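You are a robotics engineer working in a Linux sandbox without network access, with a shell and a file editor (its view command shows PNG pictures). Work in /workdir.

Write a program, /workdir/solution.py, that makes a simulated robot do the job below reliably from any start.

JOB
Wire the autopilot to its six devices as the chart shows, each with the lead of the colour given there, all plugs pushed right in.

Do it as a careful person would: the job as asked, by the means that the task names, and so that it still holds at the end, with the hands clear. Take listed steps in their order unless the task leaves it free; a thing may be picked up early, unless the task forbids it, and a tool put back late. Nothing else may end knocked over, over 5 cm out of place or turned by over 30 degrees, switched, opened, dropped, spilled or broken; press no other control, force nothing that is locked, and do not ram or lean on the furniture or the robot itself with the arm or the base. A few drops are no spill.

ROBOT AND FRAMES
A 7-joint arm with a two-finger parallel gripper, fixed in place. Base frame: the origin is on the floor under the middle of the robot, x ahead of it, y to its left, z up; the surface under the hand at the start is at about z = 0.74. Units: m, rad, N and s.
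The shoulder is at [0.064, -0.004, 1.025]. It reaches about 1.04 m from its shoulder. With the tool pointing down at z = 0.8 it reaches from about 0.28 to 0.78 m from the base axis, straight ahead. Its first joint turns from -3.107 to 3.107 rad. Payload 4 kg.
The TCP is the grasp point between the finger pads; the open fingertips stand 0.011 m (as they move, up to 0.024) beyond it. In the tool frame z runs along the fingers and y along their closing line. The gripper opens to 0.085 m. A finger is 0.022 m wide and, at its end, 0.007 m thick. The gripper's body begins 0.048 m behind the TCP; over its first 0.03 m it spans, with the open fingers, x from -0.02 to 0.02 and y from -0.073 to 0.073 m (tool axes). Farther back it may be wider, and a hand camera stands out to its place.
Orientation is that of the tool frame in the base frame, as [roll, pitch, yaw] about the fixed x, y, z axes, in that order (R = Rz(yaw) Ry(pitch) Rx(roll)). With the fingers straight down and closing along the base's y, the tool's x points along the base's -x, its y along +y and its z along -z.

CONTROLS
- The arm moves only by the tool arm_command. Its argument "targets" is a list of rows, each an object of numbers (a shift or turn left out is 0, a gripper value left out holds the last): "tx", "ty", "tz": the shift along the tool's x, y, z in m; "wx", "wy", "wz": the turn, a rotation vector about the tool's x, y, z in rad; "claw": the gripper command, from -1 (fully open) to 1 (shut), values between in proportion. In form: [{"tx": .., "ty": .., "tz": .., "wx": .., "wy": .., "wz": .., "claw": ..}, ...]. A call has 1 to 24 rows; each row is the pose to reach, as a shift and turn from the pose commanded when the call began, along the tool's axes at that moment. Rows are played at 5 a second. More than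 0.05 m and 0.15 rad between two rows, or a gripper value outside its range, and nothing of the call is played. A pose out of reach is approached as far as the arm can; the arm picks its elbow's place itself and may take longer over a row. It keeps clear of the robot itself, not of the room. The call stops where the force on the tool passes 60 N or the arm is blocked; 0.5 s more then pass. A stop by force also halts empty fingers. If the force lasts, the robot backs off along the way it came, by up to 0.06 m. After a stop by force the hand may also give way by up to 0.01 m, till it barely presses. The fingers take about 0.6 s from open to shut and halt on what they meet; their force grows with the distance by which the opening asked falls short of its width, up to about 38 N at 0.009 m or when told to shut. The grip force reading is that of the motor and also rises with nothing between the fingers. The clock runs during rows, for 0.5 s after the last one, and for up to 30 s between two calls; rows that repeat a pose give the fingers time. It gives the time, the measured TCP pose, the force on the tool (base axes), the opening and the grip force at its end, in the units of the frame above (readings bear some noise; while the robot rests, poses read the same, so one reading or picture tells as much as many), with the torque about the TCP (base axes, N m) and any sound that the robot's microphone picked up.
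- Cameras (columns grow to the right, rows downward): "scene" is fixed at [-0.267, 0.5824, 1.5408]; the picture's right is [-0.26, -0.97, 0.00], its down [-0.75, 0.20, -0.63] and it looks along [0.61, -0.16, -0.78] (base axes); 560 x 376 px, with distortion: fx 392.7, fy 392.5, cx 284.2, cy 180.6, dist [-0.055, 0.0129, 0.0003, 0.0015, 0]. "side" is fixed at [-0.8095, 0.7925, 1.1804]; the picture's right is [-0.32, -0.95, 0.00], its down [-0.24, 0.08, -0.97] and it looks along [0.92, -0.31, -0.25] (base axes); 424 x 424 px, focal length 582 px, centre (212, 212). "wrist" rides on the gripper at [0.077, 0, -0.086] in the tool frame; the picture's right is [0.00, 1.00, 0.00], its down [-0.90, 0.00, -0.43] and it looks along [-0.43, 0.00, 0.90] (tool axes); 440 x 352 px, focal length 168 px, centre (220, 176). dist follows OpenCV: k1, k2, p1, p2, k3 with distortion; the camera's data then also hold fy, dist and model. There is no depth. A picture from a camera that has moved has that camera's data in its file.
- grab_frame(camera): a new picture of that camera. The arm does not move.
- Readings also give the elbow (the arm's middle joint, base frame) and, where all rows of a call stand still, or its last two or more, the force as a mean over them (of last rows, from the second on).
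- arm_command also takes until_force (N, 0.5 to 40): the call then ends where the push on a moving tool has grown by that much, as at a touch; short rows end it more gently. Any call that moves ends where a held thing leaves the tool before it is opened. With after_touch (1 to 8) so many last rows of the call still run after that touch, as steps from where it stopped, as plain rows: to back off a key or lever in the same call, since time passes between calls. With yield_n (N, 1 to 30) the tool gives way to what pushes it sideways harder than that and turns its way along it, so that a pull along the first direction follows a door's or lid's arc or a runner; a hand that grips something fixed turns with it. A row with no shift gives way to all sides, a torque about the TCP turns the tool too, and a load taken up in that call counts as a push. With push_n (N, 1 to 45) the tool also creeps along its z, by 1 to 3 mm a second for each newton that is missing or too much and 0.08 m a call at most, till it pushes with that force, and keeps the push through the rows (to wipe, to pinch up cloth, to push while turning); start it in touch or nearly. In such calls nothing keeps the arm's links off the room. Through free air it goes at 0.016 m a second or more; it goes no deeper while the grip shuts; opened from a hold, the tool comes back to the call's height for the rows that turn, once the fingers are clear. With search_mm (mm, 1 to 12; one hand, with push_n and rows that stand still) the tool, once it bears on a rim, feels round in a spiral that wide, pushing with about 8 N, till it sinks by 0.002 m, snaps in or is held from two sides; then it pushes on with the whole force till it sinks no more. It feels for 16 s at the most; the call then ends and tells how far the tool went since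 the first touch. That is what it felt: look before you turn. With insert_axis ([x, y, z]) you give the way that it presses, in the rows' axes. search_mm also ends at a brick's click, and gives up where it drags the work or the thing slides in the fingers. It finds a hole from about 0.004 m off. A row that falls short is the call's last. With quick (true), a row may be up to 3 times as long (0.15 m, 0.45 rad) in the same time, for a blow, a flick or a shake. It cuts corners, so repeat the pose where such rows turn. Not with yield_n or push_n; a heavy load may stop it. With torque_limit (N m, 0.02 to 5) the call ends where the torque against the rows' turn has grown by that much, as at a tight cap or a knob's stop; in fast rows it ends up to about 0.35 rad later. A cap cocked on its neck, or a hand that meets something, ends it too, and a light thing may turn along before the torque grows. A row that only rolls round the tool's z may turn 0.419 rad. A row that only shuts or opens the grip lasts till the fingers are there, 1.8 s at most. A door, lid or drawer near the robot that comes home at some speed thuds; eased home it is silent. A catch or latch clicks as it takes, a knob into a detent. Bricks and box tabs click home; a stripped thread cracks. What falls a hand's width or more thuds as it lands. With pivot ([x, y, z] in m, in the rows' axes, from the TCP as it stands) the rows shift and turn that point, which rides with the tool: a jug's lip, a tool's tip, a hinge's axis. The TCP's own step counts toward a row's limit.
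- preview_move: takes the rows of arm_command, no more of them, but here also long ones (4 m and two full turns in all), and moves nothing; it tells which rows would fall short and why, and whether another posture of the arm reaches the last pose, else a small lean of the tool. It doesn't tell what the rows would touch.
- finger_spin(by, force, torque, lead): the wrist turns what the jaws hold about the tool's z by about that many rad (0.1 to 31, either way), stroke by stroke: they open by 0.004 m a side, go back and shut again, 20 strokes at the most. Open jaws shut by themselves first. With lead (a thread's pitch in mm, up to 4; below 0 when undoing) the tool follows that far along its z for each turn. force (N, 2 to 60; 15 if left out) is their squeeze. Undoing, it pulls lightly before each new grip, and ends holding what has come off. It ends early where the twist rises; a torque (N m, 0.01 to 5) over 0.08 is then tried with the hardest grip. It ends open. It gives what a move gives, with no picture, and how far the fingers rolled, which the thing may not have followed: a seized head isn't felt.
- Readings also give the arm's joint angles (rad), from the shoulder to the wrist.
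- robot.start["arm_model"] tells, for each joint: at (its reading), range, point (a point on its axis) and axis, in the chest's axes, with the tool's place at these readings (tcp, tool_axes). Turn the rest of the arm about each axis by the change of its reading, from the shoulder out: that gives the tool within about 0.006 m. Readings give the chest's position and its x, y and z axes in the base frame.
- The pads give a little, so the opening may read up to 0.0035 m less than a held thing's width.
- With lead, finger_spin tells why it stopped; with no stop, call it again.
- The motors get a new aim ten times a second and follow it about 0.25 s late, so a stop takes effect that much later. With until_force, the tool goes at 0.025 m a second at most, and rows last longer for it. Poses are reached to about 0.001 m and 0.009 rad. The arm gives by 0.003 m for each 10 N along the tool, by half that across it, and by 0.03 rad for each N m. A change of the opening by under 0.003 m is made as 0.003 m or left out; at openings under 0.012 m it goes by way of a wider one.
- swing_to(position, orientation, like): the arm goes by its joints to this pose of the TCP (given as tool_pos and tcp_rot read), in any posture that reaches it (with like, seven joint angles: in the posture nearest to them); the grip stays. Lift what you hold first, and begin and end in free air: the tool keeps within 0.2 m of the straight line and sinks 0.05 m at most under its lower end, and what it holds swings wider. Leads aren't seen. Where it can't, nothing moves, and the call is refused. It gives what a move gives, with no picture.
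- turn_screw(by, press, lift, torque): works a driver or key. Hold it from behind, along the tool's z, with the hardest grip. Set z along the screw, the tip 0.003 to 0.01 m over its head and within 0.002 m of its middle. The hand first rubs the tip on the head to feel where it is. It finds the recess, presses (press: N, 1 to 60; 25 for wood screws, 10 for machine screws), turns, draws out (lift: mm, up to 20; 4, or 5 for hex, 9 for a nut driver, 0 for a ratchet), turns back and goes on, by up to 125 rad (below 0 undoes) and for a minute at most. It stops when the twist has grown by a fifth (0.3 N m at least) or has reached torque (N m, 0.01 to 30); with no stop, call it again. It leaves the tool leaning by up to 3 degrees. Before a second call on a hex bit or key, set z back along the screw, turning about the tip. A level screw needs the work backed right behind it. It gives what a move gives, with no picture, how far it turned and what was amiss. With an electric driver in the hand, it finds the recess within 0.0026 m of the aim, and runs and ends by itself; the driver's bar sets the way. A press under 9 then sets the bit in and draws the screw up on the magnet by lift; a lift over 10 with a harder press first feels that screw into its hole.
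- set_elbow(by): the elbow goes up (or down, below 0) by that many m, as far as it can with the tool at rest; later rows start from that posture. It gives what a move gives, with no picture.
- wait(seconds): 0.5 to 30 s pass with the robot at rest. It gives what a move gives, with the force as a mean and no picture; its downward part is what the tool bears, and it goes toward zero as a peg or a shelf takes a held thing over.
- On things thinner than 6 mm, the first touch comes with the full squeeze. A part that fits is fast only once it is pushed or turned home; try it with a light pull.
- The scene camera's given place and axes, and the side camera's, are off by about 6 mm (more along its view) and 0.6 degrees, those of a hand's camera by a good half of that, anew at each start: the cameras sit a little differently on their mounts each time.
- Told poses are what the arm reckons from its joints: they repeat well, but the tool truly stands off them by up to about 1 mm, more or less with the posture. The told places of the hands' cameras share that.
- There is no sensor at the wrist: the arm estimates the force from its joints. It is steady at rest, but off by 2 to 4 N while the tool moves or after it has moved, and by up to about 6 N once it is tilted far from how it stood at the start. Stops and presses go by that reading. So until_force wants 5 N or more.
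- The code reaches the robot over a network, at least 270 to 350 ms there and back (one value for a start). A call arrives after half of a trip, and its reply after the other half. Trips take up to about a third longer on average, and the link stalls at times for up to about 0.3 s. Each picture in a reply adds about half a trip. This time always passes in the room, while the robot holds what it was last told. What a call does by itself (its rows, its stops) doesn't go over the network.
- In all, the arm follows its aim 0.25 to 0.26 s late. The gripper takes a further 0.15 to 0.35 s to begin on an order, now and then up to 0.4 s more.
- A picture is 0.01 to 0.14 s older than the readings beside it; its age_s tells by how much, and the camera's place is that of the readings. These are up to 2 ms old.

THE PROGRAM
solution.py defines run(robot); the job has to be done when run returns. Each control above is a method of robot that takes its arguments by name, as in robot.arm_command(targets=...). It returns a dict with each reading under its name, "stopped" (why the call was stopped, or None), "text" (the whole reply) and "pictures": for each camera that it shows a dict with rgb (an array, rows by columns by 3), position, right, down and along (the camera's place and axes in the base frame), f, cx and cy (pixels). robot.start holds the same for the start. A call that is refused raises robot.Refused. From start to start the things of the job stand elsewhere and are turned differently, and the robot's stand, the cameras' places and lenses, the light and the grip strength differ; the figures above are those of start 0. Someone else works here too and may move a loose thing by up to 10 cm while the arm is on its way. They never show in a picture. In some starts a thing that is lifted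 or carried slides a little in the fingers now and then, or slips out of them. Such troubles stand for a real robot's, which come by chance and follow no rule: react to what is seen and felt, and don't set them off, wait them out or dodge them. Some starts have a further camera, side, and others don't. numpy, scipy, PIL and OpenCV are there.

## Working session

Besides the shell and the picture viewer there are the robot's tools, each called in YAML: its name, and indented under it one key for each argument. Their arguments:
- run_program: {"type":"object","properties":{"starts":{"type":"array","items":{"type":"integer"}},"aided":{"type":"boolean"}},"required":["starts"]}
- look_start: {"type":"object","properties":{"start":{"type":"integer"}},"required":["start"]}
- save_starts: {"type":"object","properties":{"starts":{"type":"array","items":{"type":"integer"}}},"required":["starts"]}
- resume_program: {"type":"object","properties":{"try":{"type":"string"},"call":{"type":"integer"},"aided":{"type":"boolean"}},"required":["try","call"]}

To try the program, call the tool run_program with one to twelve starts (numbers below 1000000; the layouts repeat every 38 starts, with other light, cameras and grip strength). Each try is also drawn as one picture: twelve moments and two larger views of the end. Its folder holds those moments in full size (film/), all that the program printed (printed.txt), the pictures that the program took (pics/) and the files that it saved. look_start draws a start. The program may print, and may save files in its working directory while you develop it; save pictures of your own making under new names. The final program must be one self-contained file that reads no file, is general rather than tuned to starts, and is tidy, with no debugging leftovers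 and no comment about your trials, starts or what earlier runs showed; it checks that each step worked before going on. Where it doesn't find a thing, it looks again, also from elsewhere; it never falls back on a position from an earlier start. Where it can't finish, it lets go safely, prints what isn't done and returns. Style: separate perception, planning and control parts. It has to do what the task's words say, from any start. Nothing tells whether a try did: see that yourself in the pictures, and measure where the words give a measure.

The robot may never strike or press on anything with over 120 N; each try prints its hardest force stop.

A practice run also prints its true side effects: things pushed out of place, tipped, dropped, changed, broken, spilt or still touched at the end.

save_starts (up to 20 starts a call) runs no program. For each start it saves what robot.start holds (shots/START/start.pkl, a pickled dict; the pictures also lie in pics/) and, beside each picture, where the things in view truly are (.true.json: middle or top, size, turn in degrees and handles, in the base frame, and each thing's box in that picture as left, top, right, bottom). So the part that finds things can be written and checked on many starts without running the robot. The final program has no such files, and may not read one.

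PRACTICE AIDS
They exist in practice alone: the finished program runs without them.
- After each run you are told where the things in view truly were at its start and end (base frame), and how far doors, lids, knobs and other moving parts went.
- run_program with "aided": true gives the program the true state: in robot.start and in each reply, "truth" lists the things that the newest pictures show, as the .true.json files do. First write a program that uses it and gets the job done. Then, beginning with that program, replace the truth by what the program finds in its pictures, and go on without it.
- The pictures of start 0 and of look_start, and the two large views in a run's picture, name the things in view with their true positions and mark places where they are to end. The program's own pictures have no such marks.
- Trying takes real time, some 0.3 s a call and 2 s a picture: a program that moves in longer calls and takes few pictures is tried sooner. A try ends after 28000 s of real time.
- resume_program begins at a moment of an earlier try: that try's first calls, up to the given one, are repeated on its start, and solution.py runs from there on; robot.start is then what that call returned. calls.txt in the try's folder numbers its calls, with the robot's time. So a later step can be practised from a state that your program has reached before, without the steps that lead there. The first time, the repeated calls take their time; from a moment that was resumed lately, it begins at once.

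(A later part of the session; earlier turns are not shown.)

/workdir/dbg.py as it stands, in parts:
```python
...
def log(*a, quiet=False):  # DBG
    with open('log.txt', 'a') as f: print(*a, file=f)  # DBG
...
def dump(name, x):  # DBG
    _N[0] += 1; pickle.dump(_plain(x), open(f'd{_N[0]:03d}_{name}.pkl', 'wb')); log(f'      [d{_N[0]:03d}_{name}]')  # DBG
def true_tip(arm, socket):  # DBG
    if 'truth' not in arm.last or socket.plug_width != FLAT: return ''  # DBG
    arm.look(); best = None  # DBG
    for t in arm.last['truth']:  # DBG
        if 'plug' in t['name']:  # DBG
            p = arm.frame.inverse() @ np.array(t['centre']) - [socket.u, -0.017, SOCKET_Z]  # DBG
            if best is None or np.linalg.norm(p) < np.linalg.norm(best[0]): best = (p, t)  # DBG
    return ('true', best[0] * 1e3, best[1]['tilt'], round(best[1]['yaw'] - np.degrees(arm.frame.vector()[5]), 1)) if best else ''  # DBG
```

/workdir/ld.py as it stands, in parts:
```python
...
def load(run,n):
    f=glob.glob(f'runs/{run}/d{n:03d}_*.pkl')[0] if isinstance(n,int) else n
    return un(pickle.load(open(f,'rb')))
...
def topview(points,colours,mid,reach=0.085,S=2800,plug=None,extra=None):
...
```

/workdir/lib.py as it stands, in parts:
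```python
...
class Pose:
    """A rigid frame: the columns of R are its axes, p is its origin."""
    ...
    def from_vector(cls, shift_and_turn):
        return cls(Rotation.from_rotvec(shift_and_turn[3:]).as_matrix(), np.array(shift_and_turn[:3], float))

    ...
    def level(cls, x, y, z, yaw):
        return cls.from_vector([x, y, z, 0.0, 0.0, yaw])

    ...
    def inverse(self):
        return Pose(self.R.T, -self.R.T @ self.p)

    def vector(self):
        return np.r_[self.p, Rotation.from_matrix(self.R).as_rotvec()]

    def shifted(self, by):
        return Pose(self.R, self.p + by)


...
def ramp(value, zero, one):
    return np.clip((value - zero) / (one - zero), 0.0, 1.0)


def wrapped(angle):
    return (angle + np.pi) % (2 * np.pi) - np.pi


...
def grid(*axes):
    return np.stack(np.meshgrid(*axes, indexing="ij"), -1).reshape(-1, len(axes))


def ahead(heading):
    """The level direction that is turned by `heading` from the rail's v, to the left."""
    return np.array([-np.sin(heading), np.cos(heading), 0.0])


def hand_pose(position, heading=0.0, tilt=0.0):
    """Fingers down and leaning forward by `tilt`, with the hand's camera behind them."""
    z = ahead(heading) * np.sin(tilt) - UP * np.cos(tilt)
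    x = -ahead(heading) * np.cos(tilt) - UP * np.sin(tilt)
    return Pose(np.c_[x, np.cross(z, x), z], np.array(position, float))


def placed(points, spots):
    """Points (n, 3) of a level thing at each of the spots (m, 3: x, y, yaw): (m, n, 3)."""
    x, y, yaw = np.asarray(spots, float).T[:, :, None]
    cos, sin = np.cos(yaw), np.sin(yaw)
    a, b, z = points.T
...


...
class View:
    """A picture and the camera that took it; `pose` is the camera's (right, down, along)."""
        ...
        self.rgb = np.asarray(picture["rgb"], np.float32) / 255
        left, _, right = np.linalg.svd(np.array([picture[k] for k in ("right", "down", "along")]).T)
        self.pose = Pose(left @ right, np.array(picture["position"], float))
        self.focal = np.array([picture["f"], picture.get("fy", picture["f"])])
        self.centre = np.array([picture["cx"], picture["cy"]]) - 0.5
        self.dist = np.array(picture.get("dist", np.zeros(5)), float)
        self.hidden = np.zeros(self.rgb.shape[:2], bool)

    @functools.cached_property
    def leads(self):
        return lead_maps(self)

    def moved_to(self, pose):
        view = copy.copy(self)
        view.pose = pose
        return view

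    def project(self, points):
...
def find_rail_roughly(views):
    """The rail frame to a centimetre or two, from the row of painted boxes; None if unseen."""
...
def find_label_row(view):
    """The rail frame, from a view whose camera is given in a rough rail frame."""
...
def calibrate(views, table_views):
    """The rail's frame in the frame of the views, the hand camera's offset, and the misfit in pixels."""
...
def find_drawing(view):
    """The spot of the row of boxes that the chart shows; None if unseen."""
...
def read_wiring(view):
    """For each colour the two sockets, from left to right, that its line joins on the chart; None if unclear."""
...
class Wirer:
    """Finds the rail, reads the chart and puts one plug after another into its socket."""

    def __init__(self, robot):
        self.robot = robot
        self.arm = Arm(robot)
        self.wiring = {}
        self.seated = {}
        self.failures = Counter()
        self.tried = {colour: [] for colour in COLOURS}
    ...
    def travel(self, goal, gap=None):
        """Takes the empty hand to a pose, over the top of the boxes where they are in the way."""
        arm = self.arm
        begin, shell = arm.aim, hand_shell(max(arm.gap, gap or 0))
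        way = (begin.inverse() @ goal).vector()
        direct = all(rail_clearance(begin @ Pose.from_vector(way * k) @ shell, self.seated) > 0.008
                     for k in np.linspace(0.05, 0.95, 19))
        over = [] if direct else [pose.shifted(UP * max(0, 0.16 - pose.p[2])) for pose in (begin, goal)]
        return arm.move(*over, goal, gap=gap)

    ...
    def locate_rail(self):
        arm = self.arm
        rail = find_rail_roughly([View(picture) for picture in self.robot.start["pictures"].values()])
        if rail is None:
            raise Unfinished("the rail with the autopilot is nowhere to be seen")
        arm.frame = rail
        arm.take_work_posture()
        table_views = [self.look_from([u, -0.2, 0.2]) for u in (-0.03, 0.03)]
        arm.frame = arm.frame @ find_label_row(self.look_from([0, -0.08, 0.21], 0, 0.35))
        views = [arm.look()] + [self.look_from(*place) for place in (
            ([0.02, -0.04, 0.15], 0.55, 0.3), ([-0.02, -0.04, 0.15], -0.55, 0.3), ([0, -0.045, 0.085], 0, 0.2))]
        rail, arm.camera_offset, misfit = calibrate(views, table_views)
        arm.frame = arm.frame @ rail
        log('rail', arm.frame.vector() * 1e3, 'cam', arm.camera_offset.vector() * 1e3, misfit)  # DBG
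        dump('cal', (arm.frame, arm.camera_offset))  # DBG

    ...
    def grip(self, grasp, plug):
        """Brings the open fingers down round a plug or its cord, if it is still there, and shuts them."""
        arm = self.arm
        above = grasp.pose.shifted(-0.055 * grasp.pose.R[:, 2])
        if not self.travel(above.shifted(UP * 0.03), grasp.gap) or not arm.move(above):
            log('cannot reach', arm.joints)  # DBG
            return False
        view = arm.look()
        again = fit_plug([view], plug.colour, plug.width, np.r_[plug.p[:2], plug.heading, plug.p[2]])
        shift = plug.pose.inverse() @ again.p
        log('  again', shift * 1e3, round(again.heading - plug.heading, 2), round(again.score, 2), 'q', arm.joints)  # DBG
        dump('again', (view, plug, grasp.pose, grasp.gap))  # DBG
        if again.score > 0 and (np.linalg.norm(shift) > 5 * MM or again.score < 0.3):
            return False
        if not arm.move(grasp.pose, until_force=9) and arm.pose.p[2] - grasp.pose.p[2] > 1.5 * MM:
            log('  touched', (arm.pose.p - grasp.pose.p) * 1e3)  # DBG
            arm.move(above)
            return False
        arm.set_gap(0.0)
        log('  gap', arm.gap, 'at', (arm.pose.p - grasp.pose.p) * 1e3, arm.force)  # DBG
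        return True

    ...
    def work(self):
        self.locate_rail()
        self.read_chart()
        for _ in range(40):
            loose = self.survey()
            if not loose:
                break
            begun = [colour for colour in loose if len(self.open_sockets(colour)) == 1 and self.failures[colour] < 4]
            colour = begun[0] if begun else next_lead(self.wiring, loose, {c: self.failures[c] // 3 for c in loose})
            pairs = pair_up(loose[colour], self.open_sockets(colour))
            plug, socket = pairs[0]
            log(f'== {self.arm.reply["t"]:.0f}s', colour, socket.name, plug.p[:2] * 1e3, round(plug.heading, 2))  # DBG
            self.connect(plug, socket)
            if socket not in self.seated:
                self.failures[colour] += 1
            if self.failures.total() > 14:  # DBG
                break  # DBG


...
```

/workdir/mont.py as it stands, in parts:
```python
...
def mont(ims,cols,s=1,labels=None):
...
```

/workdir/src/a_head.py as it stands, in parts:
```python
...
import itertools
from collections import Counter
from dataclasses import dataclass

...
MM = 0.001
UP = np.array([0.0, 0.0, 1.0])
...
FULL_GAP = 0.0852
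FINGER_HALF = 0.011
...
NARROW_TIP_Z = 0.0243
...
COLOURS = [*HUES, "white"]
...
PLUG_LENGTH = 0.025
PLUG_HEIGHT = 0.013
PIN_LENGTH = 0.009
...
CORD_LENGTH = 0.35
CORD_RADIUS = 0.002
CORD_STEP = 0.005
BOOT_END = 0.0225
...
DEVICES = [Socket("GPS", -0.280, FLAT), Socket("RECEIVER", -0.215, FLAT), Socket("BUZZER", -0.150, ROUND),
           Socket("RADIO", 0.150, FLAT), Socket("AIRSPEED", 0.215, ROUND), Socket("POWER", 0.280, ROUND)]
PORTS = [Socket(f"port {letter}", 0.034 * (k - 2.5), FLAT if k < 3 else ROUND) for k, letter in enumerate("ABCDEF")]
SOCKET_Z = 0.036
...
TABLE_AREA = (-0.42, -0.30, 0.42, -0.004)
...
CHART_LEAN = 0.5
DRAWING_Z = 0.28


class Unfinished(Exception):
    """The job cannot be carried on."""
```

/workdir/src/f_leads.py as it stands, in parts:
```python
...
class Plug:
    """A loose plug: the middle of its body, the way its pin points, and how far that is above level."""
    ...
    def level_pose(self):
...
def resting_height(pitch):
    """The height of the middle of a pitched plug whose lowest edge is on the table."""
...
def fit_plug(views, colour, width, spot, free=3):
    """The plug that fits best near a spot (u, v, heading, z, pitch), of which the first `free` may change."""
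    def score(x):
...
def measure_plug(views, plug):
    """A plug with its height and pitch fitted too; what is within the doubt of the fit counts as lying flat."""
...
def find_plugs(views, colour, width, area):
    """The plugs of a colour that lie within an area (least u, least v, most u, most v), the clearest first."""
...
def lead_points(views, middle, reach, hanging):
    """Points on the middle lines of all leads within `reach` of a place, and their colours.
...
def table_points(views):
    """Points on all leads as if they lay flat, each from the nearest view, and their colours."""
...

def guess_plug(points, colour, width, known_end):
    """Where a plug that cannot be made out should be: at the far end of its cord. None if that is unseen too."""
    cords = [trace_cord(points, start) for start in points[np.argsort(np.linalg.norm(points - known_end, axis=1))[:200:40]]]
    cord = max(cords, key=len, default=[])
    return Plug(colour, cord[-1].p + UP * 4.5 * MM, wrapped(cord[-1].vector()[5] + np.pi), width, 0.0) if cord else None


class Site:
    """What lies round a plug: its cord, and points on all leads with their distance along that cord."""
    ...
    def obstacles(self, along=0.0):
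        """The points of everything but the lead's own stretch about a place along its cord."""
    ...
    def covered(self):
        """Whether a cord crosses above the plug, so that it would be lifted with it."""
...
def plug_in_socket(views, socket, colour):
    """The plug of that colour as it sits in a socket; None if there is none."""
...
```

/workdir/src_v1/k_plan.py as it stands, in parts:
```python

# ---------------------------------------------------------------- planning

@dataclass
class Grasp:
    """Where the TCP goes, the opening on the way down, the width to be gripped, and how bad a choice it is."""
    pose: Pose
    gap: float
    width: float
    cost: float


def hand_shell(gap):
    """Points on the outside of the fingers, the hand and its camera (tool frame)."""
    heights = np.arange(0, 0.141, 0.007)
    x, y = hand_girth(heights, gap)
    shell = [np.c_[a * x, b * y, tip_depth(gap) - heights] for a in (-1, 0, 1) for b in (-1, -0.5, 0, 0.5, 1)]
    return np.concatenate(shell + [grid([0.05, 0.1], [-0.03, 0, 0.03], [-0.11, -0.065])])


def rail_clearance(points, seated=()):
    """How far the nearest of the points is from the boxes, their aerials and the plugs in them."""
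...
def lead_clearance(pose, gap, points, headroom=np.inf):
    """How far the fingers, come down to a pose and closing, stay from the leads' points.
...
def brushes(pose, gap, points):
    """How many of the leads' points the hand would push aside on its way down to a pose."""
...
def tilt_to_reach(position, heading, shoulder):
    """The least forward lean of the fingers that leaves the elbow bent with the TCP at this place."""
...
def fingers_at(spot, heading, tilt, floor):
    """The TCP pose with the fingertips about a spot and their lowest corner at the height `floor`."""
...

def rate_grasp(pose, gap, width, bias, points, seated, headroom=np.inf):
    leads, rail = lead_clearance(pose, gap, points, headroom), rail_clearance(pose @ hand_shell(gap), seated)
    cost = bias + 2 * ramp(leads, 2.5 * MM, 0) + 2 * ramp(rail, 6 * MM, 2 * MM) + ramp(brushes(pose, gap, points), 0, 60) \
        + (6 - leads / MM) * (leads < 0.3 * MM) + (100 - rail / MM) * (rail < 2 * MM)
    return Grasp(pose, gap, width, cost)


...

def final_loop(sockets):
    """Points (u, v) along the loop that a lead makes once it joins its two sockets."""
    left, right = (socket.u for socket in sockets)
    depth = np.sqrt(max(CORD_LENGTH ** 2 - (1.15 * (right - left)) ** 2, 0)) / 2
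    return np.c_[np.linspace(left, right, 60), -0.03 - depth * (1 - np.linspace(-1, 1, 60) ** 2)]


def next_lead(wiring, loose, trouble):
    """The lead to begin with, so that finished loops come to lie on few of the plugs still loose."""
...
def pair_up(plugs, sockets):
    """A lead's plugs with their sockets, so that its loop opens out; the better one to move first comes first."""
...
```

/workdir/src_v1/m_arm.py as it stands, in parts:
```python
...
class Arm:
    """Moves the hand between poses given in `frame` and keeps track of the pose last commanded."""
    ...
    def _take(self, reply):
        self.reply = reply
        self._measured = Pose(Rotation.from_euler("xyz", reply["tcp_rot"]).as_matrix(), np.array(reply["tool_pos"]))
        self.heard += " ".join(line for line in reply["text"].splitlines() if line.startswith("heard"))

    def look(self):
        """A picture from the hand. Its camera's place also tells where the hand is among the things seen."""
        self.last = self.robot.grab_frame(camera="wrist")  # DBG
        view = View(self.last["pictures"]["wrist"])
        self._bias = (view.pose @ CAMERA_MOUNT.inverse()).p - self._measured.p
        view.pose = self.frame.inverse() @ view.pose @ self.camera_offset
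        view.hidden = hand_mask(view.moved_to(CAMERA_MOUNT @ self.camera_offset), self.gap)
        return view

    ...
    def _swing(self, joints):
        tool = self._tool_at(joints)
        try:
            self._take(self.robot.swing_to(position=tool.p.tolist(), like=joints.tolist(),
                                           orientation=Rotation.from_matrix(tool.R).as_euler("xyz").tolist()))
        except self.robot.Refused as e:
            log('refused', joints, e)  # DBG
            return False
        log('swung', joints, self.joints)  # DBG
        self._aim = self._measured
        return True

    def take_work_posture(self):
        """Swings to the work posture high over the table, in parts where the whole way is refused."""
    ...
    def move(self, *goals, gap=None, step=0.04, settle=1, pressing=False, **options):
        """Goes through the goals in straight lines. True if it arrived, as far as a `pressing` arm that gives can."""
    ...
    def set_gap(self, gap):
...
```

View /workdir/v/a.png

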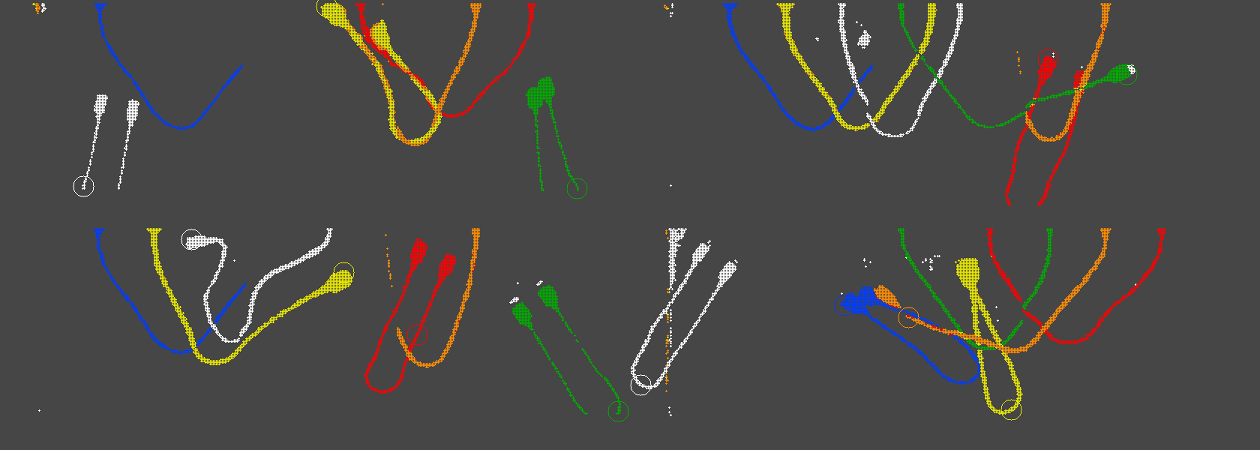

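```bash
cd /workdir; python3 - <<'E'
p='/workdir/src/k_plan.py'; t=open(p).read()
t=t.replace('''    """Where the TCP goes, the opening on the way down, the width to be gripped, and how bad a choice it is."""
    pose: Pose
    gap: float
    width: float
    cost: float
''','''    """Where the TCP goes, the opening on the way, how bad a choice it is, and the way along the cord if on that."""
    pose: Pose
    gap: float
    cost: float
    along: float = None

    @property
    def tips(self):
        return self.pose @ [0, 0, NARROW_TIP_Z]
''')
a=t.index('def rate_grasp'); b=t.index('def final_loop')
t=t[:a]+'''def nearness(places, others, reach):
    """For each place, how many of the others are close to it."""
    return sum(ramp(np.linalg.norm((places - other)[..., :2], axis=-1), reach, reach / 3) for other in others)


class GraspPlanner:
    """Chooses how to take hold of a lead at a site, clear of the rail, of other leads and of grasps that failed."""

    def __init__(self, site, seated, tried):
        self.site, self.plug, self.seated, self.tried = site, site.plug, seated, tried

    def _rated(self, pose, gap, bias, along=None, headroom=np.inf):
        points = self.site.obstacles(along or 0)
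        leads, rail = lead_clearance(pose, gap, points, headroom), rail_clearance(pose @ hand_shell(gap), self.seated)
        grasp = Grasp(pose, gap, bias, along)
        grasp.cost += 2 * ramp(leads, 2.5 * MM, 0) + 2 * ramp(rail, 6 * MM, 2 * MM) \\
            + ramp(brushes(pose, gap, points), 0, 60) + 2 * nearness(grasp.tips, self.tried, 0.012) \\
            + (6 - leads / MM) * (leads < 0.3 * MM) + IMPOSSIBLE * (rail < 2 * MM)
        return grasp

    def _on_body(self, shift, back, tilt, floor):
        underside = self.plug.pose @ [shift, -back, -PLUG_HEIGHT / 2]
        return fingers_at(underside, self.plug.heading, tilt, max(underside[2] + 1.5 * MM, floor))

    def firm(self, least_tilt):
        """The best way to take the plug by the rear of its body, with the pin standing out in front."""
        plug, grasps = self.plug, []
        unsure = 2.5 * (plug.pitch > 0.06 or plug.p[2] > resting_height(plug.pitch) + 1 * MM)
        for (room, shift), (back, floor), lean in itertools.product(
                [(5.5, 0), (4, 0), (2.5, 0), (3, 1.2), (3, -1.2)], [(4.5, 0), (7, 0), (9.5, 0), (4.5, 5)], (0, 0.1, 0.2)):
            tilt = max(least_tilt + plug.pitch, 0.03) + lean
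            bias = unsure + 0.25 * (5.5 - room + abs(shift)) + 0.3 * (back - 4.5) + floor * (0.1 + 1.5 * tilt) + 7 * lean
            if lean == 0 or tilt < 0.31:
                grasps.append(self._rated(self._on_body(shift * MM, back * MM, tilt, floor * MM),
                                          plug.width + 2 * room * MM, bias))
        return min(grasps, key=lambda grasp: grasp.cost)

    def _loosely_on_body(self):
        for (room, shift), back, floor, tilt in itertools.product(
                [(3, 0), (5.5, 0), (5, 2.5), (5, -2.5), (10, 0), (10, 6), (10, -6), (18, 0)],
                (-16, -8, 0, 8, 14), (1.5, 5), (0.03, 0.25)):
            bias = 0.1 * (abs(room - 5.5) + abs(shift) + floor) + 0.004 * back ** 2 + 8 * tilt
            yield self._rated(self._on_body(shift * MM, back * MM, tilt, floor * MM), self.plug.width + 2 * room * MM,
                              bias, headroom=PLUG_HEIGHT - floor * MM)

    def _on_cord(self):
        for (k, frame), room, turn, tilt in itertools.product(
                enumerate(self.site.cord), (6, 4, 2.5), (0, -0.3, 0.3), (0.03, 0.25)):
            along, heading = k * CORD_STEP, frame.vector()[5] + turn
            if abs(heading) > 1.8:
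                heading = wrapped(heading + np.pi)
            gap = 2 * (CORD_RADIUS + (room + 1) * MM + FINGER_HALF * abs(turn))
            bias = 0.9 + 12 * along + 0.8 * (along > SHORT_TAIL) + 0.2 * (6 - room) + 3 * abs(turn) + 8 * tilt \\
                + 60 * max(frame.p[2] - 0.008, 0)
            yield self._rated(fingers_at(frame.p, heading, tilt, max(frame.p[2] - 6 * MM, 0.5 * MM)), gap, bias, along)

    def loose(self):
        """The best way to take the plug or its cord that is good enough to move it elsewhere; None if there is none."""
        grasps = [*self._on_cord(), *(self._loosely_on_body() if self.plug.score else [])]
        return min((grasp for grasp in grasps if grasp.cost < IMPOSSIBLE), key=lambda grasp: grasp.cost, default=None)


class PlacePlanner:
    """Chooses where a plug can lie clear of the leads on the table, within its cord's reach of its other end."""

    def __init__(self, site, table, other_end, tried):
        self.plug, self.other_end, self.tried = site.plug, other_end, tried
        points, colours = table
        own = cKDTree(site.points[site.along < 0.08, :2]).query(points[:, :2])[0] < 0.012
        self.litter = cKDTree(points[~(own & (colours == site.plug.colour)), :2])

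    def _place_cost(self, places, tether):
        u, v = places[:, :2].T
        slack = tether - np.linalg.norm(places[:, :2] - self.other_end[:2], axis=1)
        return 8 * (ramp(v, -0.075, -0.04) + ramp(v, -0.21, -0.26) + ramp(np.abs(u), 0.29, 0.34) + ramp(slack, 0, -0.06))

    def _spot_cost(self, spots):
        discs = placed(grid([0], [-0.028, -0.011, 0.003, 0.018], [0]), spots)
        clearance = self.litter.query(discs[..., :2])[0] - [0.004, 0.021, 0.021, 0.01]
        return 2 * ramp(clearance, 0.006, -0.016).sum(1) + self._place_cost(spots, CORD_LENGTH - 0.07) \\
            + 2 * nearness(spots, [self.plug.p, *self.tried], 0.025)

    def spot(self, near):
        """A level frame to lay the plug down in, not far from a place."""
        headings = np.clip(self.plug.heading, -1.2, 1.2) * np.array([1, 0.5, 0])
        spots = grid(near[0] + np.arange(-0.15, 0.151, 0.01), np.arange(-0.25, -0.05, 0.01), headings)
        cost = self._spot_cost(spots) + 12 * np.linalg.norm(spots[:, :2] - near[:2], axis=1) \\
            + 0.3 * np.abs(spots[:, 2]) + 0.4 * np.abs(spots[:, 2] - self.plug.heading)
        u, v, heading = spots[cost.argmin()]
        return Pose.level(u, v, PLUG_HEIGHT / 2, heading)

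    def pull(self, grasp):
        """The level shift of a grasp on the cord that trails the plug to a free place."""
        shifts = grid(*[np.arange(-0.15, 0.151, 0.01)] * 2, [0])
        ends, tail = grasp.tips + shifts, grasp.along + BOOT_END
        du, dv, _ = (self.plug.p - ends).T
        span = np.hypot(du, dv) + 1e-6
        spots = np.c_[ends[:, :2] + np.c_[du, dv] * np.minimum(tail / span, 1)[:, None], np.arctan2(-du, dv)]
        cost = 0.5 * self._spot_cost(spots) + self._place_cost(ends, CORD_LENGTH - 0.04 - grasp.along) \\
            + 8 * ramp(span - tail, 0.04, 0) + 12 * np.linalg.norm(shifts, axis=1) + 0.5 * np.abs(spots[:, 2])
        return shifts[cost.argmin()]


'''+t[b:]
t=t.replace('''# ---------------------------------------------------------------- planning

''','''# ---------------------------------------------------------------- planning

# Costs of grasps: with a lead in the way, and with the rail in the way.
HINDERED, IMPOSSIBLE = 6, 100
# A plug can be carried by its cord up to this far behind it; from farther back it is trailed.
SHORT_TAIL = 0.022


''')
t=t.replace('def hand_shell(gap):','@functools.cache\ndef hand_shell(gap):')
open(p,'w').write(t)

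p='/workdir/src/m_arm.py'; t=open(p).read()
t=t.replace('''        self.heard += " ".join(line for line in reply["text"].splitlines() if line.startswith("heard"))
''','''        self._listen(reply)

    def _listen(self, reply):
        self.heard += "".join(line for line in reply["text"].splitlines() if line.startswith("heard"))
        if 'heard' in reply['text']: log('  ~', [l for l in reply['text'].splitlines() if 'heard' in l], 'wrist' in reply.get('pictures', {}))  # DBG
''').replace('''        self.last = self.robot.grab_frame(camera="wrist")  # DBG
        view = View(self.last["pictures"]["wrist"])
''','''        reply = self.robot.grab_frame(camera="wrist")
        self.last = reply  # DBG
        self._listen(reply)
        view = View(reply["pictures"]["wrist"])
''').replace('except self.robot.Refused as e:\n            log(\'refused\', joints, e)  # DBG\n','except self.robot.Refused:\n')
open(p,'w').write(t)
E
cat > src/p_job.py <<'E'


# ---------------------------------------------------------------- control: looking about

class Scout:
    """Carries the hand's camera about and reports what it shows."""

    def __init__(self, arm, seated):
        self.arm, self.seated = arm, seated

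    def travel(self, goal, gap=None):
        """Takes the empty hand to a pose, over the top of the boxes where they are in the way."""
        arm = self.arm
        begin, shell = arm.aim, hand_shell(max(arm.gap, gap or 0))
        way = (begin.inverse() @ goal).vector()
        direct = all(rail_clearance(begin @ Pose.from_vector(way * k) @ shell, self.seated) > 0.008
                     for k in np.linspace(0.05, 0.95, 19))
        over = [] if direct else [pose.shifted(UP * max(0, 0.16 - pose.p[2])) for pose in (begin, goal)]
        return arm.move(*over, goal, gap=gap)

    def look_from(self, position, heading=0.0, tilt=0.1):
        tilt = max(tilt, tilt_to_reach(position, heading, self.arm.shoulder))
        pose = hand_pose(position, heading, tilt)
        while rail_clearance(pose @ hand_shell(FULL_GAP), self.seated) < 0.018:
            pose = pose.shifted(UP * 0.01)
        self.travel(pose, FULL_GAP)
        return self.arm.look()

    def look_along(self, positions):
        """Views from a row of positions, beginning at its nearer end."""
        order = 1 if self.arm.aim.p[0] < np.mean(positions, 0)[0] else -1
        return [self.look_from(position) for position in positions[::order]]

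    def find_rail(self):
        """Makes the rail's frame, as yet to a centimetre or two, the arm's; looks round if the start does not show it."""
        arm = self.arm
        views = [View(picture) for picture in arm.robot.start["pictures"].values()]
        home = arm.aim
        for turn in (0, -0.35, 0.35, -0.7, None):
            rail = find_rail_roughly(views)
            if rail is not None:
                arm.frame = rail
                return
            if turn is not None:
                arm.move((Pose.level(0, 0, 0, turn) @ home).shifted(UP * 0.1))
                views = [arm.look(), View(arm.robot.grab_frame(camera="scene")["pictures"]["scene"])]
        raise Unfinished("the rail with the autopilot is nowhere to be seen")

    def measure_rail(self):
        """Makes the rail's frame exact by the ports' labels, and finds how the hand's camera sits on its mount."""
        arm = self.arm
        for du, dv in ((0, 0), (0.03, -0.015), (-0.03, 0.015), (0, -0.03)):
            arm.camera_offset = Pose.level(0, 0, 0, 0)
            table_views = [self.look_from([u + du, -0.2 + dv, 0.2]) for u in (-0.03, 0.03)]
            row = find_label_row(self.look_from([du, -0.08 + dv, 0.21], 0, 0.35))
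            if row is None:
                continue
            arm.frame = arm.frame @ row
            views = [arm.look()] + [self.look_from(*place) for place in (
                ([0.02, -0.04, 0.15], 0.55, 0.3), ([-0.02, -0.04, 0.15], -0.55, 0.3), ([0, -0.045, 0.085], 0, 0.2))]
            rail, arm.camera_offset, misfit = calibrate(views, table_views)
            log('rail', (arm.frame @ rail).vector() * 1e3, 'cam', arm.camera_offset.vector() * 1e3, misfit)  # DBG
            if misfit < 0.5:
                arm.frame = arm.frame @ rail
                dump('cal', (arm.frame, arm.camera_offset))  # DBG
                return
        raise Unfinished("the autopilot's ports cannot be made out")

    def read_chart(self):
        """Finds the chart's drawing from afar, and reads it from close by."""
        for u, distance in ((0, 0.08), (0.07, 0.07), (-0.07, 0.1), (0.03, 0.13)):
            spot = find_drawing(self.look_from([u, 0.01, 0.41], 0, 0.75))
            if spot is not None:
                chart = Pose.level(spot[0], spot[1], DRAWING_Z, spot[2])
                view = self.look_from(chart @ [u / 4, -distance, 0.085], spot[2], 0.75)
                dump('chart', view)  # DBG
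                wiring = read_wiring(view)
                self.arm.move(self.arm.aim.shifted(-0.12 * ahead(spot[2])))
                if wiring is not None:
                    return wiring
        raise Unfinished("the chart cannot be read")

    def survey(self, back=0.0):
        """Views that cover the table before the rail, or as much farther back."""
        if not self.arm.in_work_posture:
            log('posture', self.arm.joints)  # DBG
            self.arm.take_work_posture()
        views = self.look_along([[u, v - back, 0.19] for u, v in ((-0.22, -0.095), (0, -0.12), (0.22, -0.095))])
        dump('survey', views)  # DBG
        return views

    def _map_round(self, place):
        views = self.look_along([[place[0] + du, place[1] + dv, 0.1] for du, dv in ((-0.1, 0.04), (0, -0.035), (0.1, 0.04))])
        return views, lead_points(views, place, SITE_REACH, list(self.seated.values()))

    def inspect(self, plug):
        """Looks at a plug from three sides. One that cannot be made out keeps its place, with no score."""
        u, v, _ = plug.p - 0.015 * ahead(plug.heading)
        views, points = self._map_round([u, v])
        near = find_plugs(views, plug.colour, plug.width, (u - 0.06, v - 0.06, u + 0.06, min(v + 0.06, TABLE_AREA[3])))
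        near = [other for other in near
                if np.linalg.norm(other.p - plug.p) < (0.015 if plug.score else 0.04) and other.score > 0.4]
        plug = measure_plug(views, near[0]) if near else replace(plug, score=0.0)
        dump('inspect', (views, plug, self.arm.last.get('truth')))  # DBG
        log('inspect', plug.p * 1e3, 'h', round(plug.heading, 2), 'p', round(plug.pitch, 2), 'sc', round(plug.score, 2), true_plug(self.arm, plug))  # DBG
        return Site(plug, *points)

    def follow_cord(self, site):
        """The site with a further stretch of the plug's cord in it."""
        place = site.cord[-1] @ [0, -0.03, 0]
        views, (points, colours) = self._map_round(place)
        dump('follow', (views, place))  # DBG
        keep = cKDTree(points).query(site.points)[0] > 6 * MM
        return Site(site.plug, np.r_[site.points[keep], points], np.r_[site.colours[keep], colours])

    def plugs_in_sockets(self):
        """The plugs put in so far, as they show from close above."""
        views = self.look_along([[u, 0.045, 0.15] for u in (-0.215, -0.05, 0.05, 0.215)])
        dump('final', (views, self.arm.last.get('truth')))  # DBG
        return {socket: plug_in_socket(views, socket, colour) for socket, colour in self.seated.items()}


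# ---------------------------------------------------------------- control: handling a lead

class Handler:
    """The hand's single steps with a lead. `held` is always the plug's frame in the tool frame."""

    def __init__(self, arm, scout):
        self.arm, self.scout = arm, scout

    def _still_there(self, plug):
        view = self.arm.look()
        again = fit_plug([view], plug.colour, plug.width, plug.spot)
        log('  again', plug.pose.inverse() @ again.p * 1e3, round(again.heading - plug.heading, 2), round(again.score, 2))  # DBG
        dump('again', (view, plug))  # DBG
        return again.score == 0 or (np.linalg.norm(again.p - plug.p) < 5 * MM and again.score > 0.4 * plug.score)

    def grip(self, grasp, plug):
        """Brings the open fingers down round a plug or its cord and shuts them. True if they hold something."""
        arm = self.arm
        above = grasp.pose.shifted(-0.055 * grasp.pose.R[:, 2])
        if not self.scout.travel(above.shifted(UP * 0.03), grasp.gap) or not arm.move(above):
            log('cannot reach', arm.joints)  # DBG
            return False
        if grasp.along is None and not self._still_there(plug):
            return False
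        if not arm.move(grasp.pose, until_force=9) and arm.pose.p[2] - grasp.pose.p[2] > 1.5 * MM:
            log('  touched', (arm.pose.p - grasp.pose.p) * 1e3)  # DBG
            arm.move(above)
            return False
        arm.set_gap(0.0)
        log('  gap', arm.gap)  # DBG
        if arm.gap < 0.8 * MM:
            self.let_go(grasp.gap)
            return False
        return True

    def let_go(self, gap):
        self.arm.set_gap(gap)
        self.arm.move(self.arm.aim.shifted(-0.06 * self.arm.aim.R[:, 2]))

    def pick(self, plug, grasp):
        """Grips a plug by its body; gives `held`, or None if it is not properly in hand."""
        arm = self.arm
        if not self.grip(grasp, plug):
            return None
        if abs(arm.gap - plug.width + 0.3 * MM) > 1.5 * MM:
            self.let_go(max(grasp.gap, arm.gap + 4 * MM))
            return None
        return Pose(grasp.pose.R.T @ plug.pose.R, (arm.pose.inverse() @ plug.p) * [1, 0, 1])

    def lift(self, site, height):
        """Draws the gripped plug out from under what lies on it, lifts it, and takes it clear of the rail."""
        arm = self.arm
        if site.covered():
            log('  under')  # DBG
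            arm.move(arm.aim.shifted(UP * 2 * MM - 0.03 * ahead(site.plug.heading)), until_force=PULL_LIMIT)
        up = arm.aim.shifted(-arm.aim.R[:, 2] * height)
        clear = up.shifted([0, min(0, -0.09 - up.p[1]) * ramp(abs(up.R[1, 1]), 0.05, 0.3), 0])
        return arm.move(up, clear, step=0.02, until_force=PULL_LIMIT)

    def lay_down(self, held, spot):
        """Lays the held plug down in a level frame, drawing it backward at the last so that it lies straight."""
        arm = self.arm
        down = (spot @ held.inverse()).shifted(UP * 2 * MM + 0.012 * spot.R[:, 1])
        if not arm.move(down.shifted(UP * max(0.03, arm.aim.p[2] - down.p[2])), step=0.02, until_force=PULL_LIMIT):
            down = arm.aim.shifted(UP * min(0, down.p[2] - arm.aim.p[2]))
        if rail_clearance(down @ hand_shell(0.03), self.scout.seated) > 2 * MM:
            arm.move(down, until_force=7)
            arm.move(arm.aim.shifted(UP * 0.5 * MM - 0.012 * spot.R[:, 1]), until_force=PULL_LIMIT)
        self.let_go(max(arm.gap + 0.01, 0.018))

    def move_aside(self, site, grasp, places):
        """Takes a plug that cannot be gripped firmly to a free place."""
        arm, plug = self.arm, site.plug
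        log('aside', plug.pose.inverse() @ grasp.tips * 1e3, 'along', grasp.along, 'gap', round(grasp.gap, 3), 'cost', round(grasp.cost, 1))  # DBG
        if not self.grip(grasp, plug):
            return
        if grasp.along is None or grasp.along <= SHORT_TAIL:
            spot = places.spot(plug.p)
            log('  to', spot.p[:2] * 1e3, round(spot.vector()[5], 2))  # DBG
            held = arm.aim.inverse() @ plug.level_pose
            self.lift(site, 0.05)
            self.lay_down(held, spot)
        else:
            lift = UP * 0.012
            log('  pull', places.pull(grasp) * 1e3)  # DBG
            arm.move(arm.aim.shifted(lift), arm.aim.shifted(lift + places.pull(grasp)), until_force=PULL_LIMIT)
            arm.move(arm.aim.shifted(-0.7 * lift), until_force=7)
            self.let_go(0.018)

    def _lined_up(self, held, socket, depth):
        """The hand's pose with the held plug's pin so deep in the socket."""
        return Pose.level(socket.u, depth - PIN_LENGTH - PLUG_LENGTH / 2, SOCKET_Z, 0) @ held.inverse()

    def carry(self, held, socket):
        """Brings the lifted plug before its socket. True if it came there freely and is still in hand."""
        arm, gap = self.arm, self.arm.gap
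        before = self._lined_up(held, socket, -0.008)
        over = before.shifted(UP * 0.03)
        ok = arm.move(over.shifted([0, -0.03, 0]), over, before, step=0.02, until_force=PULL_LIMIT)
        log('  carried', ok, arm.force, arm.gap)  # DBG
        return ok and abs(arm.gap - gap) < 1.5 * MM

    def _push(self, held, socket, depths):
        """Aims the held plug ever deeper, the arm acting as a spring, until it snaps in; gives the depth reached."""
        arm = self.arm
        arm.heard = ""
        for aim in depths:
            arm.move(self._lined_up(held, socket, aim), pressing=True, step=0.004)
            depth = (arm.pose @ held @ [0, PLUG_LENGTH / 2 + PIN_LENGTH, 0])[1]
            log('   push', aim, (arm.pose @ held @ [0, PLUG_LENGTH / 2 + PIN_LENGTH, 0] - [socket.u, 0, SOCKET_Z]) * 1e3, 'F', arm.force, arm.heard)  # DBG
            if "snap" in arm.heard or arm.reply["stopped"] or (aim > 0.015 and depth < 1.3 * MM):
                break
        return depth

    def insert(self, held, socket):
        """Pushes the held plug home and lets go of it there. False, with the plug drawn out, if it did not snap in."""
        arm = self.arm
        dump('before', (arm.look(), held, arm.pose, socket, arm.last.get('truth')))  # DBG
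        log('  before', true_plug(arm, Plug('', (arm.pose @ held).p, 0, 0, 0)), (arm.pose @ held @ [0, PLUG_LENGTH / 2 + PIN_LENGTH, 0] - [socket.u, 0, SOCKET_Z]) * 1e3)  # DBG
        for depths in ((0.006, 0.011, 0.023, 0.031, 0.036), (0.006, 0.03, 0.036)):
            depth = self._push(held, socket, depths)
            if "snap" in arm.heard:
                arm.move(arm.pose.shifted([0, 1 * MM, 0]), pressing=True)
                self.let_go(socket.plug_width + 7 * MM)
                log('  relaxed')  # DBG
                return True
            arm.move(arm.pose.shifted([0, -0.025, 0]), pressing=True, step=0.008)
            if depth < 5 * MM:
                break
        arm.move(arm.aim.shifted([0, -0.03, 0.03]), until_force=PULL_LIMIT)
        return False


# ---------------------------------------------------------------- control: the job

class Wirer:
    """Finds the rail, reads the chart and puts one plug after another into its socket."""

    def __init__(self, robot):
        self.arm = Arm(robot)
        self.wiring, self.seated, self.loose = {}, {}, {}
        self.table = None
        self.scout = Scout(self.arm, self.seated)
        self.handler = Handler(self.arm, self.scout)
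        self.tried = {colour: [] for colour in COLOURS}

    def open_sockets(self, colour):
        return [socket for socket in self.wiring[colour] if socket not in self.seated]

    def other_end(self, colour, plug=None):
        """Where the lead is tied down, or where its other plug lies."""
        ends = [np.array([socket.u, -PLUG_LENGTH, 0]) for socket in self.wiring[colour] if socket in self.seated]
        ends += [other.p for other in self.loose.get(colour, []) if other is not plug]
        return ends[0] if ends else plug.p if plug else np.array([0, -0.15, 0])

    def take_stock(self):
        """Checks the plugs put in so far and finds the loose ones, looking farther back for any that is missed."""
        views = self.scout.survey()
        for socket, colour in list(self.seated.items()):
            if plug_in_socket(views, socket, colour).score < 0.38:
                log('! unseated', socket.name, plug_in_socket(views, socket, colour).score)  # DBG
                del self.seated[socket]
        self.loose = self.loose_plugs(views)
        if not all(self.loose.values()):
            views += self.scout.survey(back=0.08)
            self.loose = self.loose_plugs(views)
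        self.table = points, colours = table_points(views)
        for colour, plugs in self.loose.items():
            width = self.wiring[colour][0].plug_width
            self.loose[colour] = plugs or guess_plugs(points[colours == colour], colour, width, self.other_end(colour))
            log('  ', colour, [(p.p[:2] * 1e3, round(p.heading, 2), round(p.score, 2)) for p in self.loose[colour]])  # DBG

    def loose_plugs(self, views):
        loose = {}
        for colour, sockets in self.wiring.items():
            if self.open_sockets(colour):
                plugs = find_plugs(views, colour, sockets[0].plug_width, TABLE_AREA)
                plugs = [plug for plug in plugs if plug.score > 0.4 + 0.05 * nearness(plug.p, self.tried[colour], 0.03)]
                loose[colour] = plugs[:len(self.open_sockets(colour))]
        return loose

    def choose(self):
        """The plug to go for next, and its socket: a lead begun is finished first unless it gives trouble."""
        loose = {colour: plugs for colour, plugs in self.loose.items() if plugs}
        if not loose:
            raise Unfinished("no more plugs can be found")
        trouble = {colour: len(self.tried[colour]) // 4 for colour in loose}
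        begun = [colour for colour in loose if len(self.open_sockets(colour)) == 1 and not trouble[colour]]
        colour = begun[0] if begun else next_lead(self.wiring, loose, trouble)
        pairs = pair_up(loose[colour], self.open_sockets(colour))
        return pairs[trouble[colour] % len(pairs)]

    def plan_grasp(self, site, socket):
        """The site, looked at further where need be, the grasp to use there, and whether it is a firm one."""
        tried = self.tried[site.plug.colour]
        planner = GraspPlanner(site, self.seated, tried)
        firm = planner.firm(tilt_to_reach([socket.u, -0.02, 0.055], 0, self.arm.shoulder))
        firm.cost += IMPOSSIBLE * (site.plug.score == 0)
        log('grasp', site.plug.pose.inverse() @ firm.tips * 1e3, round(np.arccos(-firm.pose.R[2, 2]), 2), round(firm.gap, 3), round(firm.cost, 1))  # DBG
        if firm.cost < 3:
            return site, firm, True
        loose = planner.loose()
        for _ in range(2):
            if site.cord and (loose is None or loose.cost > HINDERED):
                site = self.scout.follow_cord(site)
                loose = GraspPlanner(site, self.seated, tried).loose()
        if firm.cost < min(IMPOSSIBLE, loose.cost + 2 + 0.5 * len(tried) if loose else IMPOSSIBLE):
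            return site, firm, True
        return site, loose, False

    def connect(self, plug, socket):
        """One attempt at taking a plug to its socket, or at least to where it can be gripped."""
        handler, tried = self.handler, self.tried[plug.colour]
        site, grasp, firm = self.plan_grasp(self.scout.inspect(plug), socket)
        tried.append(grasp.tips if grasp else plug.p)
        places = PlacePlanner(site, self.table, self.other_end(plug.colour, plug), tried)
        if grasp and not firm:
            handler.move_aside(site, grasp, places)
        held = handler.pick(site.plug, grasp) if firm else None
        if held is None:
            return
        if handler.lift(site, 0.06) and handler.carry(held, socket) and handler.insert(held, socket):
            self.seated[socket] = plug.colour
            tried.clear()
        else:
            handler.lay_down(held, places.spot((self.arm.aim @ held).p + [0, -0.03, 0]))

    def press_home(self):
        """Looks at the plugs in the sockets and pushes in again any that stands out. True if none does."""
        plugs = self.scout.plugs_in_sockets()
        home = np.median([plug.p[1] for plug in plugs.values()])
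        log('final', {s.name[-3:]: (round(p.p[1] * 1e3 + 12.5, 1), round(p.score, 2)) for s, p in plugs.items()})  # DBG
        proud = {socket: plug for socket, plug in plugs.items() if plug.p[1] < home - 3 * MM}
        return True  # DBG
        for socket, plug in proud.items():
            tilt = tilt_to_reach([socket.u, -0.02, 0.055], 0, self.arm.shoulder)
            pose = fingers_at(plug.pose @ [0, -4.5 * MM, 0], 0, tilt, SOCKET_Z - 5 * MM)
            held = self.handler.pick(plug, Grasp(pose, plug.width + 7 * MM, 0))
            if held and not self.handler.insert(held, socket):
                self.handler.lay_down(held, Pose.level(socket.u, -0.1, PLUG_HEIGHT / 2, 0))
        return not proud

    def work(self):
        self.scout.find_rail()
        self.arm.take_work_posture()
        self.wiring = self.scout.read_chart()
        log('wiring', {c: [s.name for s in ss] for c, ss in self.wiring.items()})  # DBG
        self.arm.take_work_posture()
        self.scout.measure_rail()
        for attempt in range(MOST_ATTEMPTS):
            self.take_stock()
            if self.loose:
                plug, socket = self.choose()
                log(f'== {self.arm.reply["t"]:.0f}s', plug.colour, socket.name, plug.p[:2] * 1e3, round(plug.heading, 2))  # DBG
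                self.connect(plug, socket)
            elif self.press_home():
                print('attempts', attempt)  # DBG
                return
            if attempt - len(self.seated) > 18: break  # DBG
        raise Unfinished("too many attempts failed")

    def withdraw(self):
        """Opens the fingers and lifts the hand clear."""
        arm = self.arm
        if arm.gap < FULL_GAP - 0.01:
            self.handler.let_go(arm.gap + 7 * MM)
        arm.move(arm.aim.shifted(UP * 0.08))


def run(robot):
    wirer = Wirer(robot)
    try:
        wirer.work()
    except (Unfinished, robot.Refused) as trouble:
        missing = [socket.name for socket in DEVICES + PORTS if socket not in wirer.seated]
        print(f"Not done: {trouble}. Still without a plug: {', '.join(missing) or 'none'}.")
    wirer.withdraw()
E
python3 - <<'E'
p='/workdir/src/a_head.py'; t=open(p).read()
t=t.replace('from dataclasses import dataclass','from dataclasses import dataclass, replace').replace('from collections import Counter\n','')
t=t.replace('''DRAWING_Z = 0.28
''','''DRAWING_Z = 0.28

# The work: how far round a plug a close look reaches, the most a lead is pulled with (N), and when to give up.
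SITE_REACH = 0.1
PULL_LIMIT = 11
MOST_ATTEMPTS = 90
''')
open(p,'w').write(t)
p='/workdir/src/f_leads.py'; t=open(p).read()
t=t.replace('def guess_plug(','def guess_plugs(').replace('at the far end of its cord. None if that is unseen too.','at the far end of its cord, if that shows.')
t=t.replace('''    return Plug(colour, cord[-1].p + UP * 4.5 * MM, wrapped(cord[-1].vector()[5] + np.pi), width, 0.0) if cord else None''','''    return [Plug(colour, end.p + UP * 4.5 * MM, wrapped(end.vector()[5] + np.pi), width, 0.0) for end in cord[-1:]]''')
open(p,'w').write(t)
p='/workdir/dbg.py'; t=open(p).read()
t=t[:t.index('def true_tip')]+'''def true_plug(arm, plug):  # DBG
    best = None  # DBG
    for t in arm.last.get('truth') or []:  # DBG
        if 'plug' in t['name']:  # DBG
            p = plug.level_pose.inverse() @ (arm.frame.inverse() @ np.array(t['centre'])) - [0, 0.0045, 0]  # DBG
            if best is None or np.linalg.norm(p) < np.linalg.norm(best[0]): best = (p, t)  # DBG
    return f"TRUE {np.round(best[0] * 1e3, 1)} T{best[1]['tilt'] - 90} y{np.degrees(wrapped(np.radians(best[1]['yaw']) - arm.frame.vector()[5] - plug.heading)):.0f}" if best and np.linalg.norm(best[0]) < 0.03 else ''  # DBG
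'''
open(p,'w').write(t)
E
./mk.sh dbg.py; grep -h "^rail" runs/01[1-5]*/log.txt | awk '{print $NF}'
cat > t37.py <<'E'
from ld import *
import time,re
W={c:sorted([d,PORTS[p]],key=lambda s:s.u) for d,p,c in zip(DEVICES,[0,2,3,1,5,4],"blue yellow white green orange red".split())}
ALL={s.name:s for s in DEVICES+PORTS}
def seated_at(run,n):
    seated={}
    for b in open(f'runs/{run}/log.txt').read().split('== ')[1:]:
        L=b.split(); name=L[2] if L[2]!='port' else 'port '+L[3]
        if f'd{n:03d}_inspect' in b: return seated,ALL[name]
        if 'relaxed' in b: seated[ALL[name]]=L[1]
ims=[];lab=[]
for a in sys.argv[1:]:
    run,n=a.split(':'); n=int(n); views,plug=load(run,n)[:2]; seated,socket=seated_at(run,n)
    u,v,_=plug.p-0.015*ahead(plug.heading); t=time.time()
    if plug.score>0 and run<'016': plug=measure_plug(views,plug)
    pts,col=lead_points(views,[u,v],0.1,list(seated.values())); site=Site(plug,pts,col)
    g=GraspPlanner(site,seated,[]); firm=g.firm(.1); loose=g.loose()
    table=table_points(load(run,n-1)); ends=[np.array([s.u,-.025,0]) for s in W[plug.colour] if s in seated]+[plug.p]
    pp=PlacePlanner(site,table,ends[0],[])
    im=topview(*table,[u,-.13],reach=0.15,plug=plug,S=930); px=lambda p:(int((p[0]-u+.15)*930),int((-.13+.15-p[1])*930))
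    if loose:
        for s in (1,-1): cv2.polylines(im,[np.int32([px(loose.pose@[x,s*y,NARROW_TIP_Z]) for x,y in ((-.011,loose.gap/2),(.011,loose.gap/2),(.011,loose.gap/2+.008),(-.011,loose.gap/2+.008))])],True,(255,255,0),1)
        if loose.along is None or loose.along<=SHORT_TAIL: sp=pp.spot(plug.p); cv2.arrowedLine(im,px(sp@[0,-.012,0]),px(sp@[0,.02,0]),(255,0,255),2)
        else: cv2.arrowedLine(im,px(loose.tips),px(loose.tips+pp.pull(loose)),(255,0,255),1)
    ims.append(im); lab.append(a[9:]+f' {firm.cost:.1f} {loose.cost if loose else -1:.1f} {time.time()-t:.0f}s')
cv2.imwrite('v/a.png',mont(ims,4,1,lab))
E
python3 t37.py 015_start0:48 015_start0:98 015_start0:57 015_start0:106 015_start22:41 015_start22:33 015_start22:74 015_start5:38 015_start5:74 015_start9:39 015_start9:48 015_start9:18
```

```text
0.1736480845056576
0.13551465382313665
0.19699613195311372
0.24003244374962662
0.21438433430705572
0.12936919154007853
0.1795282653335164
0.1586030092770585
```

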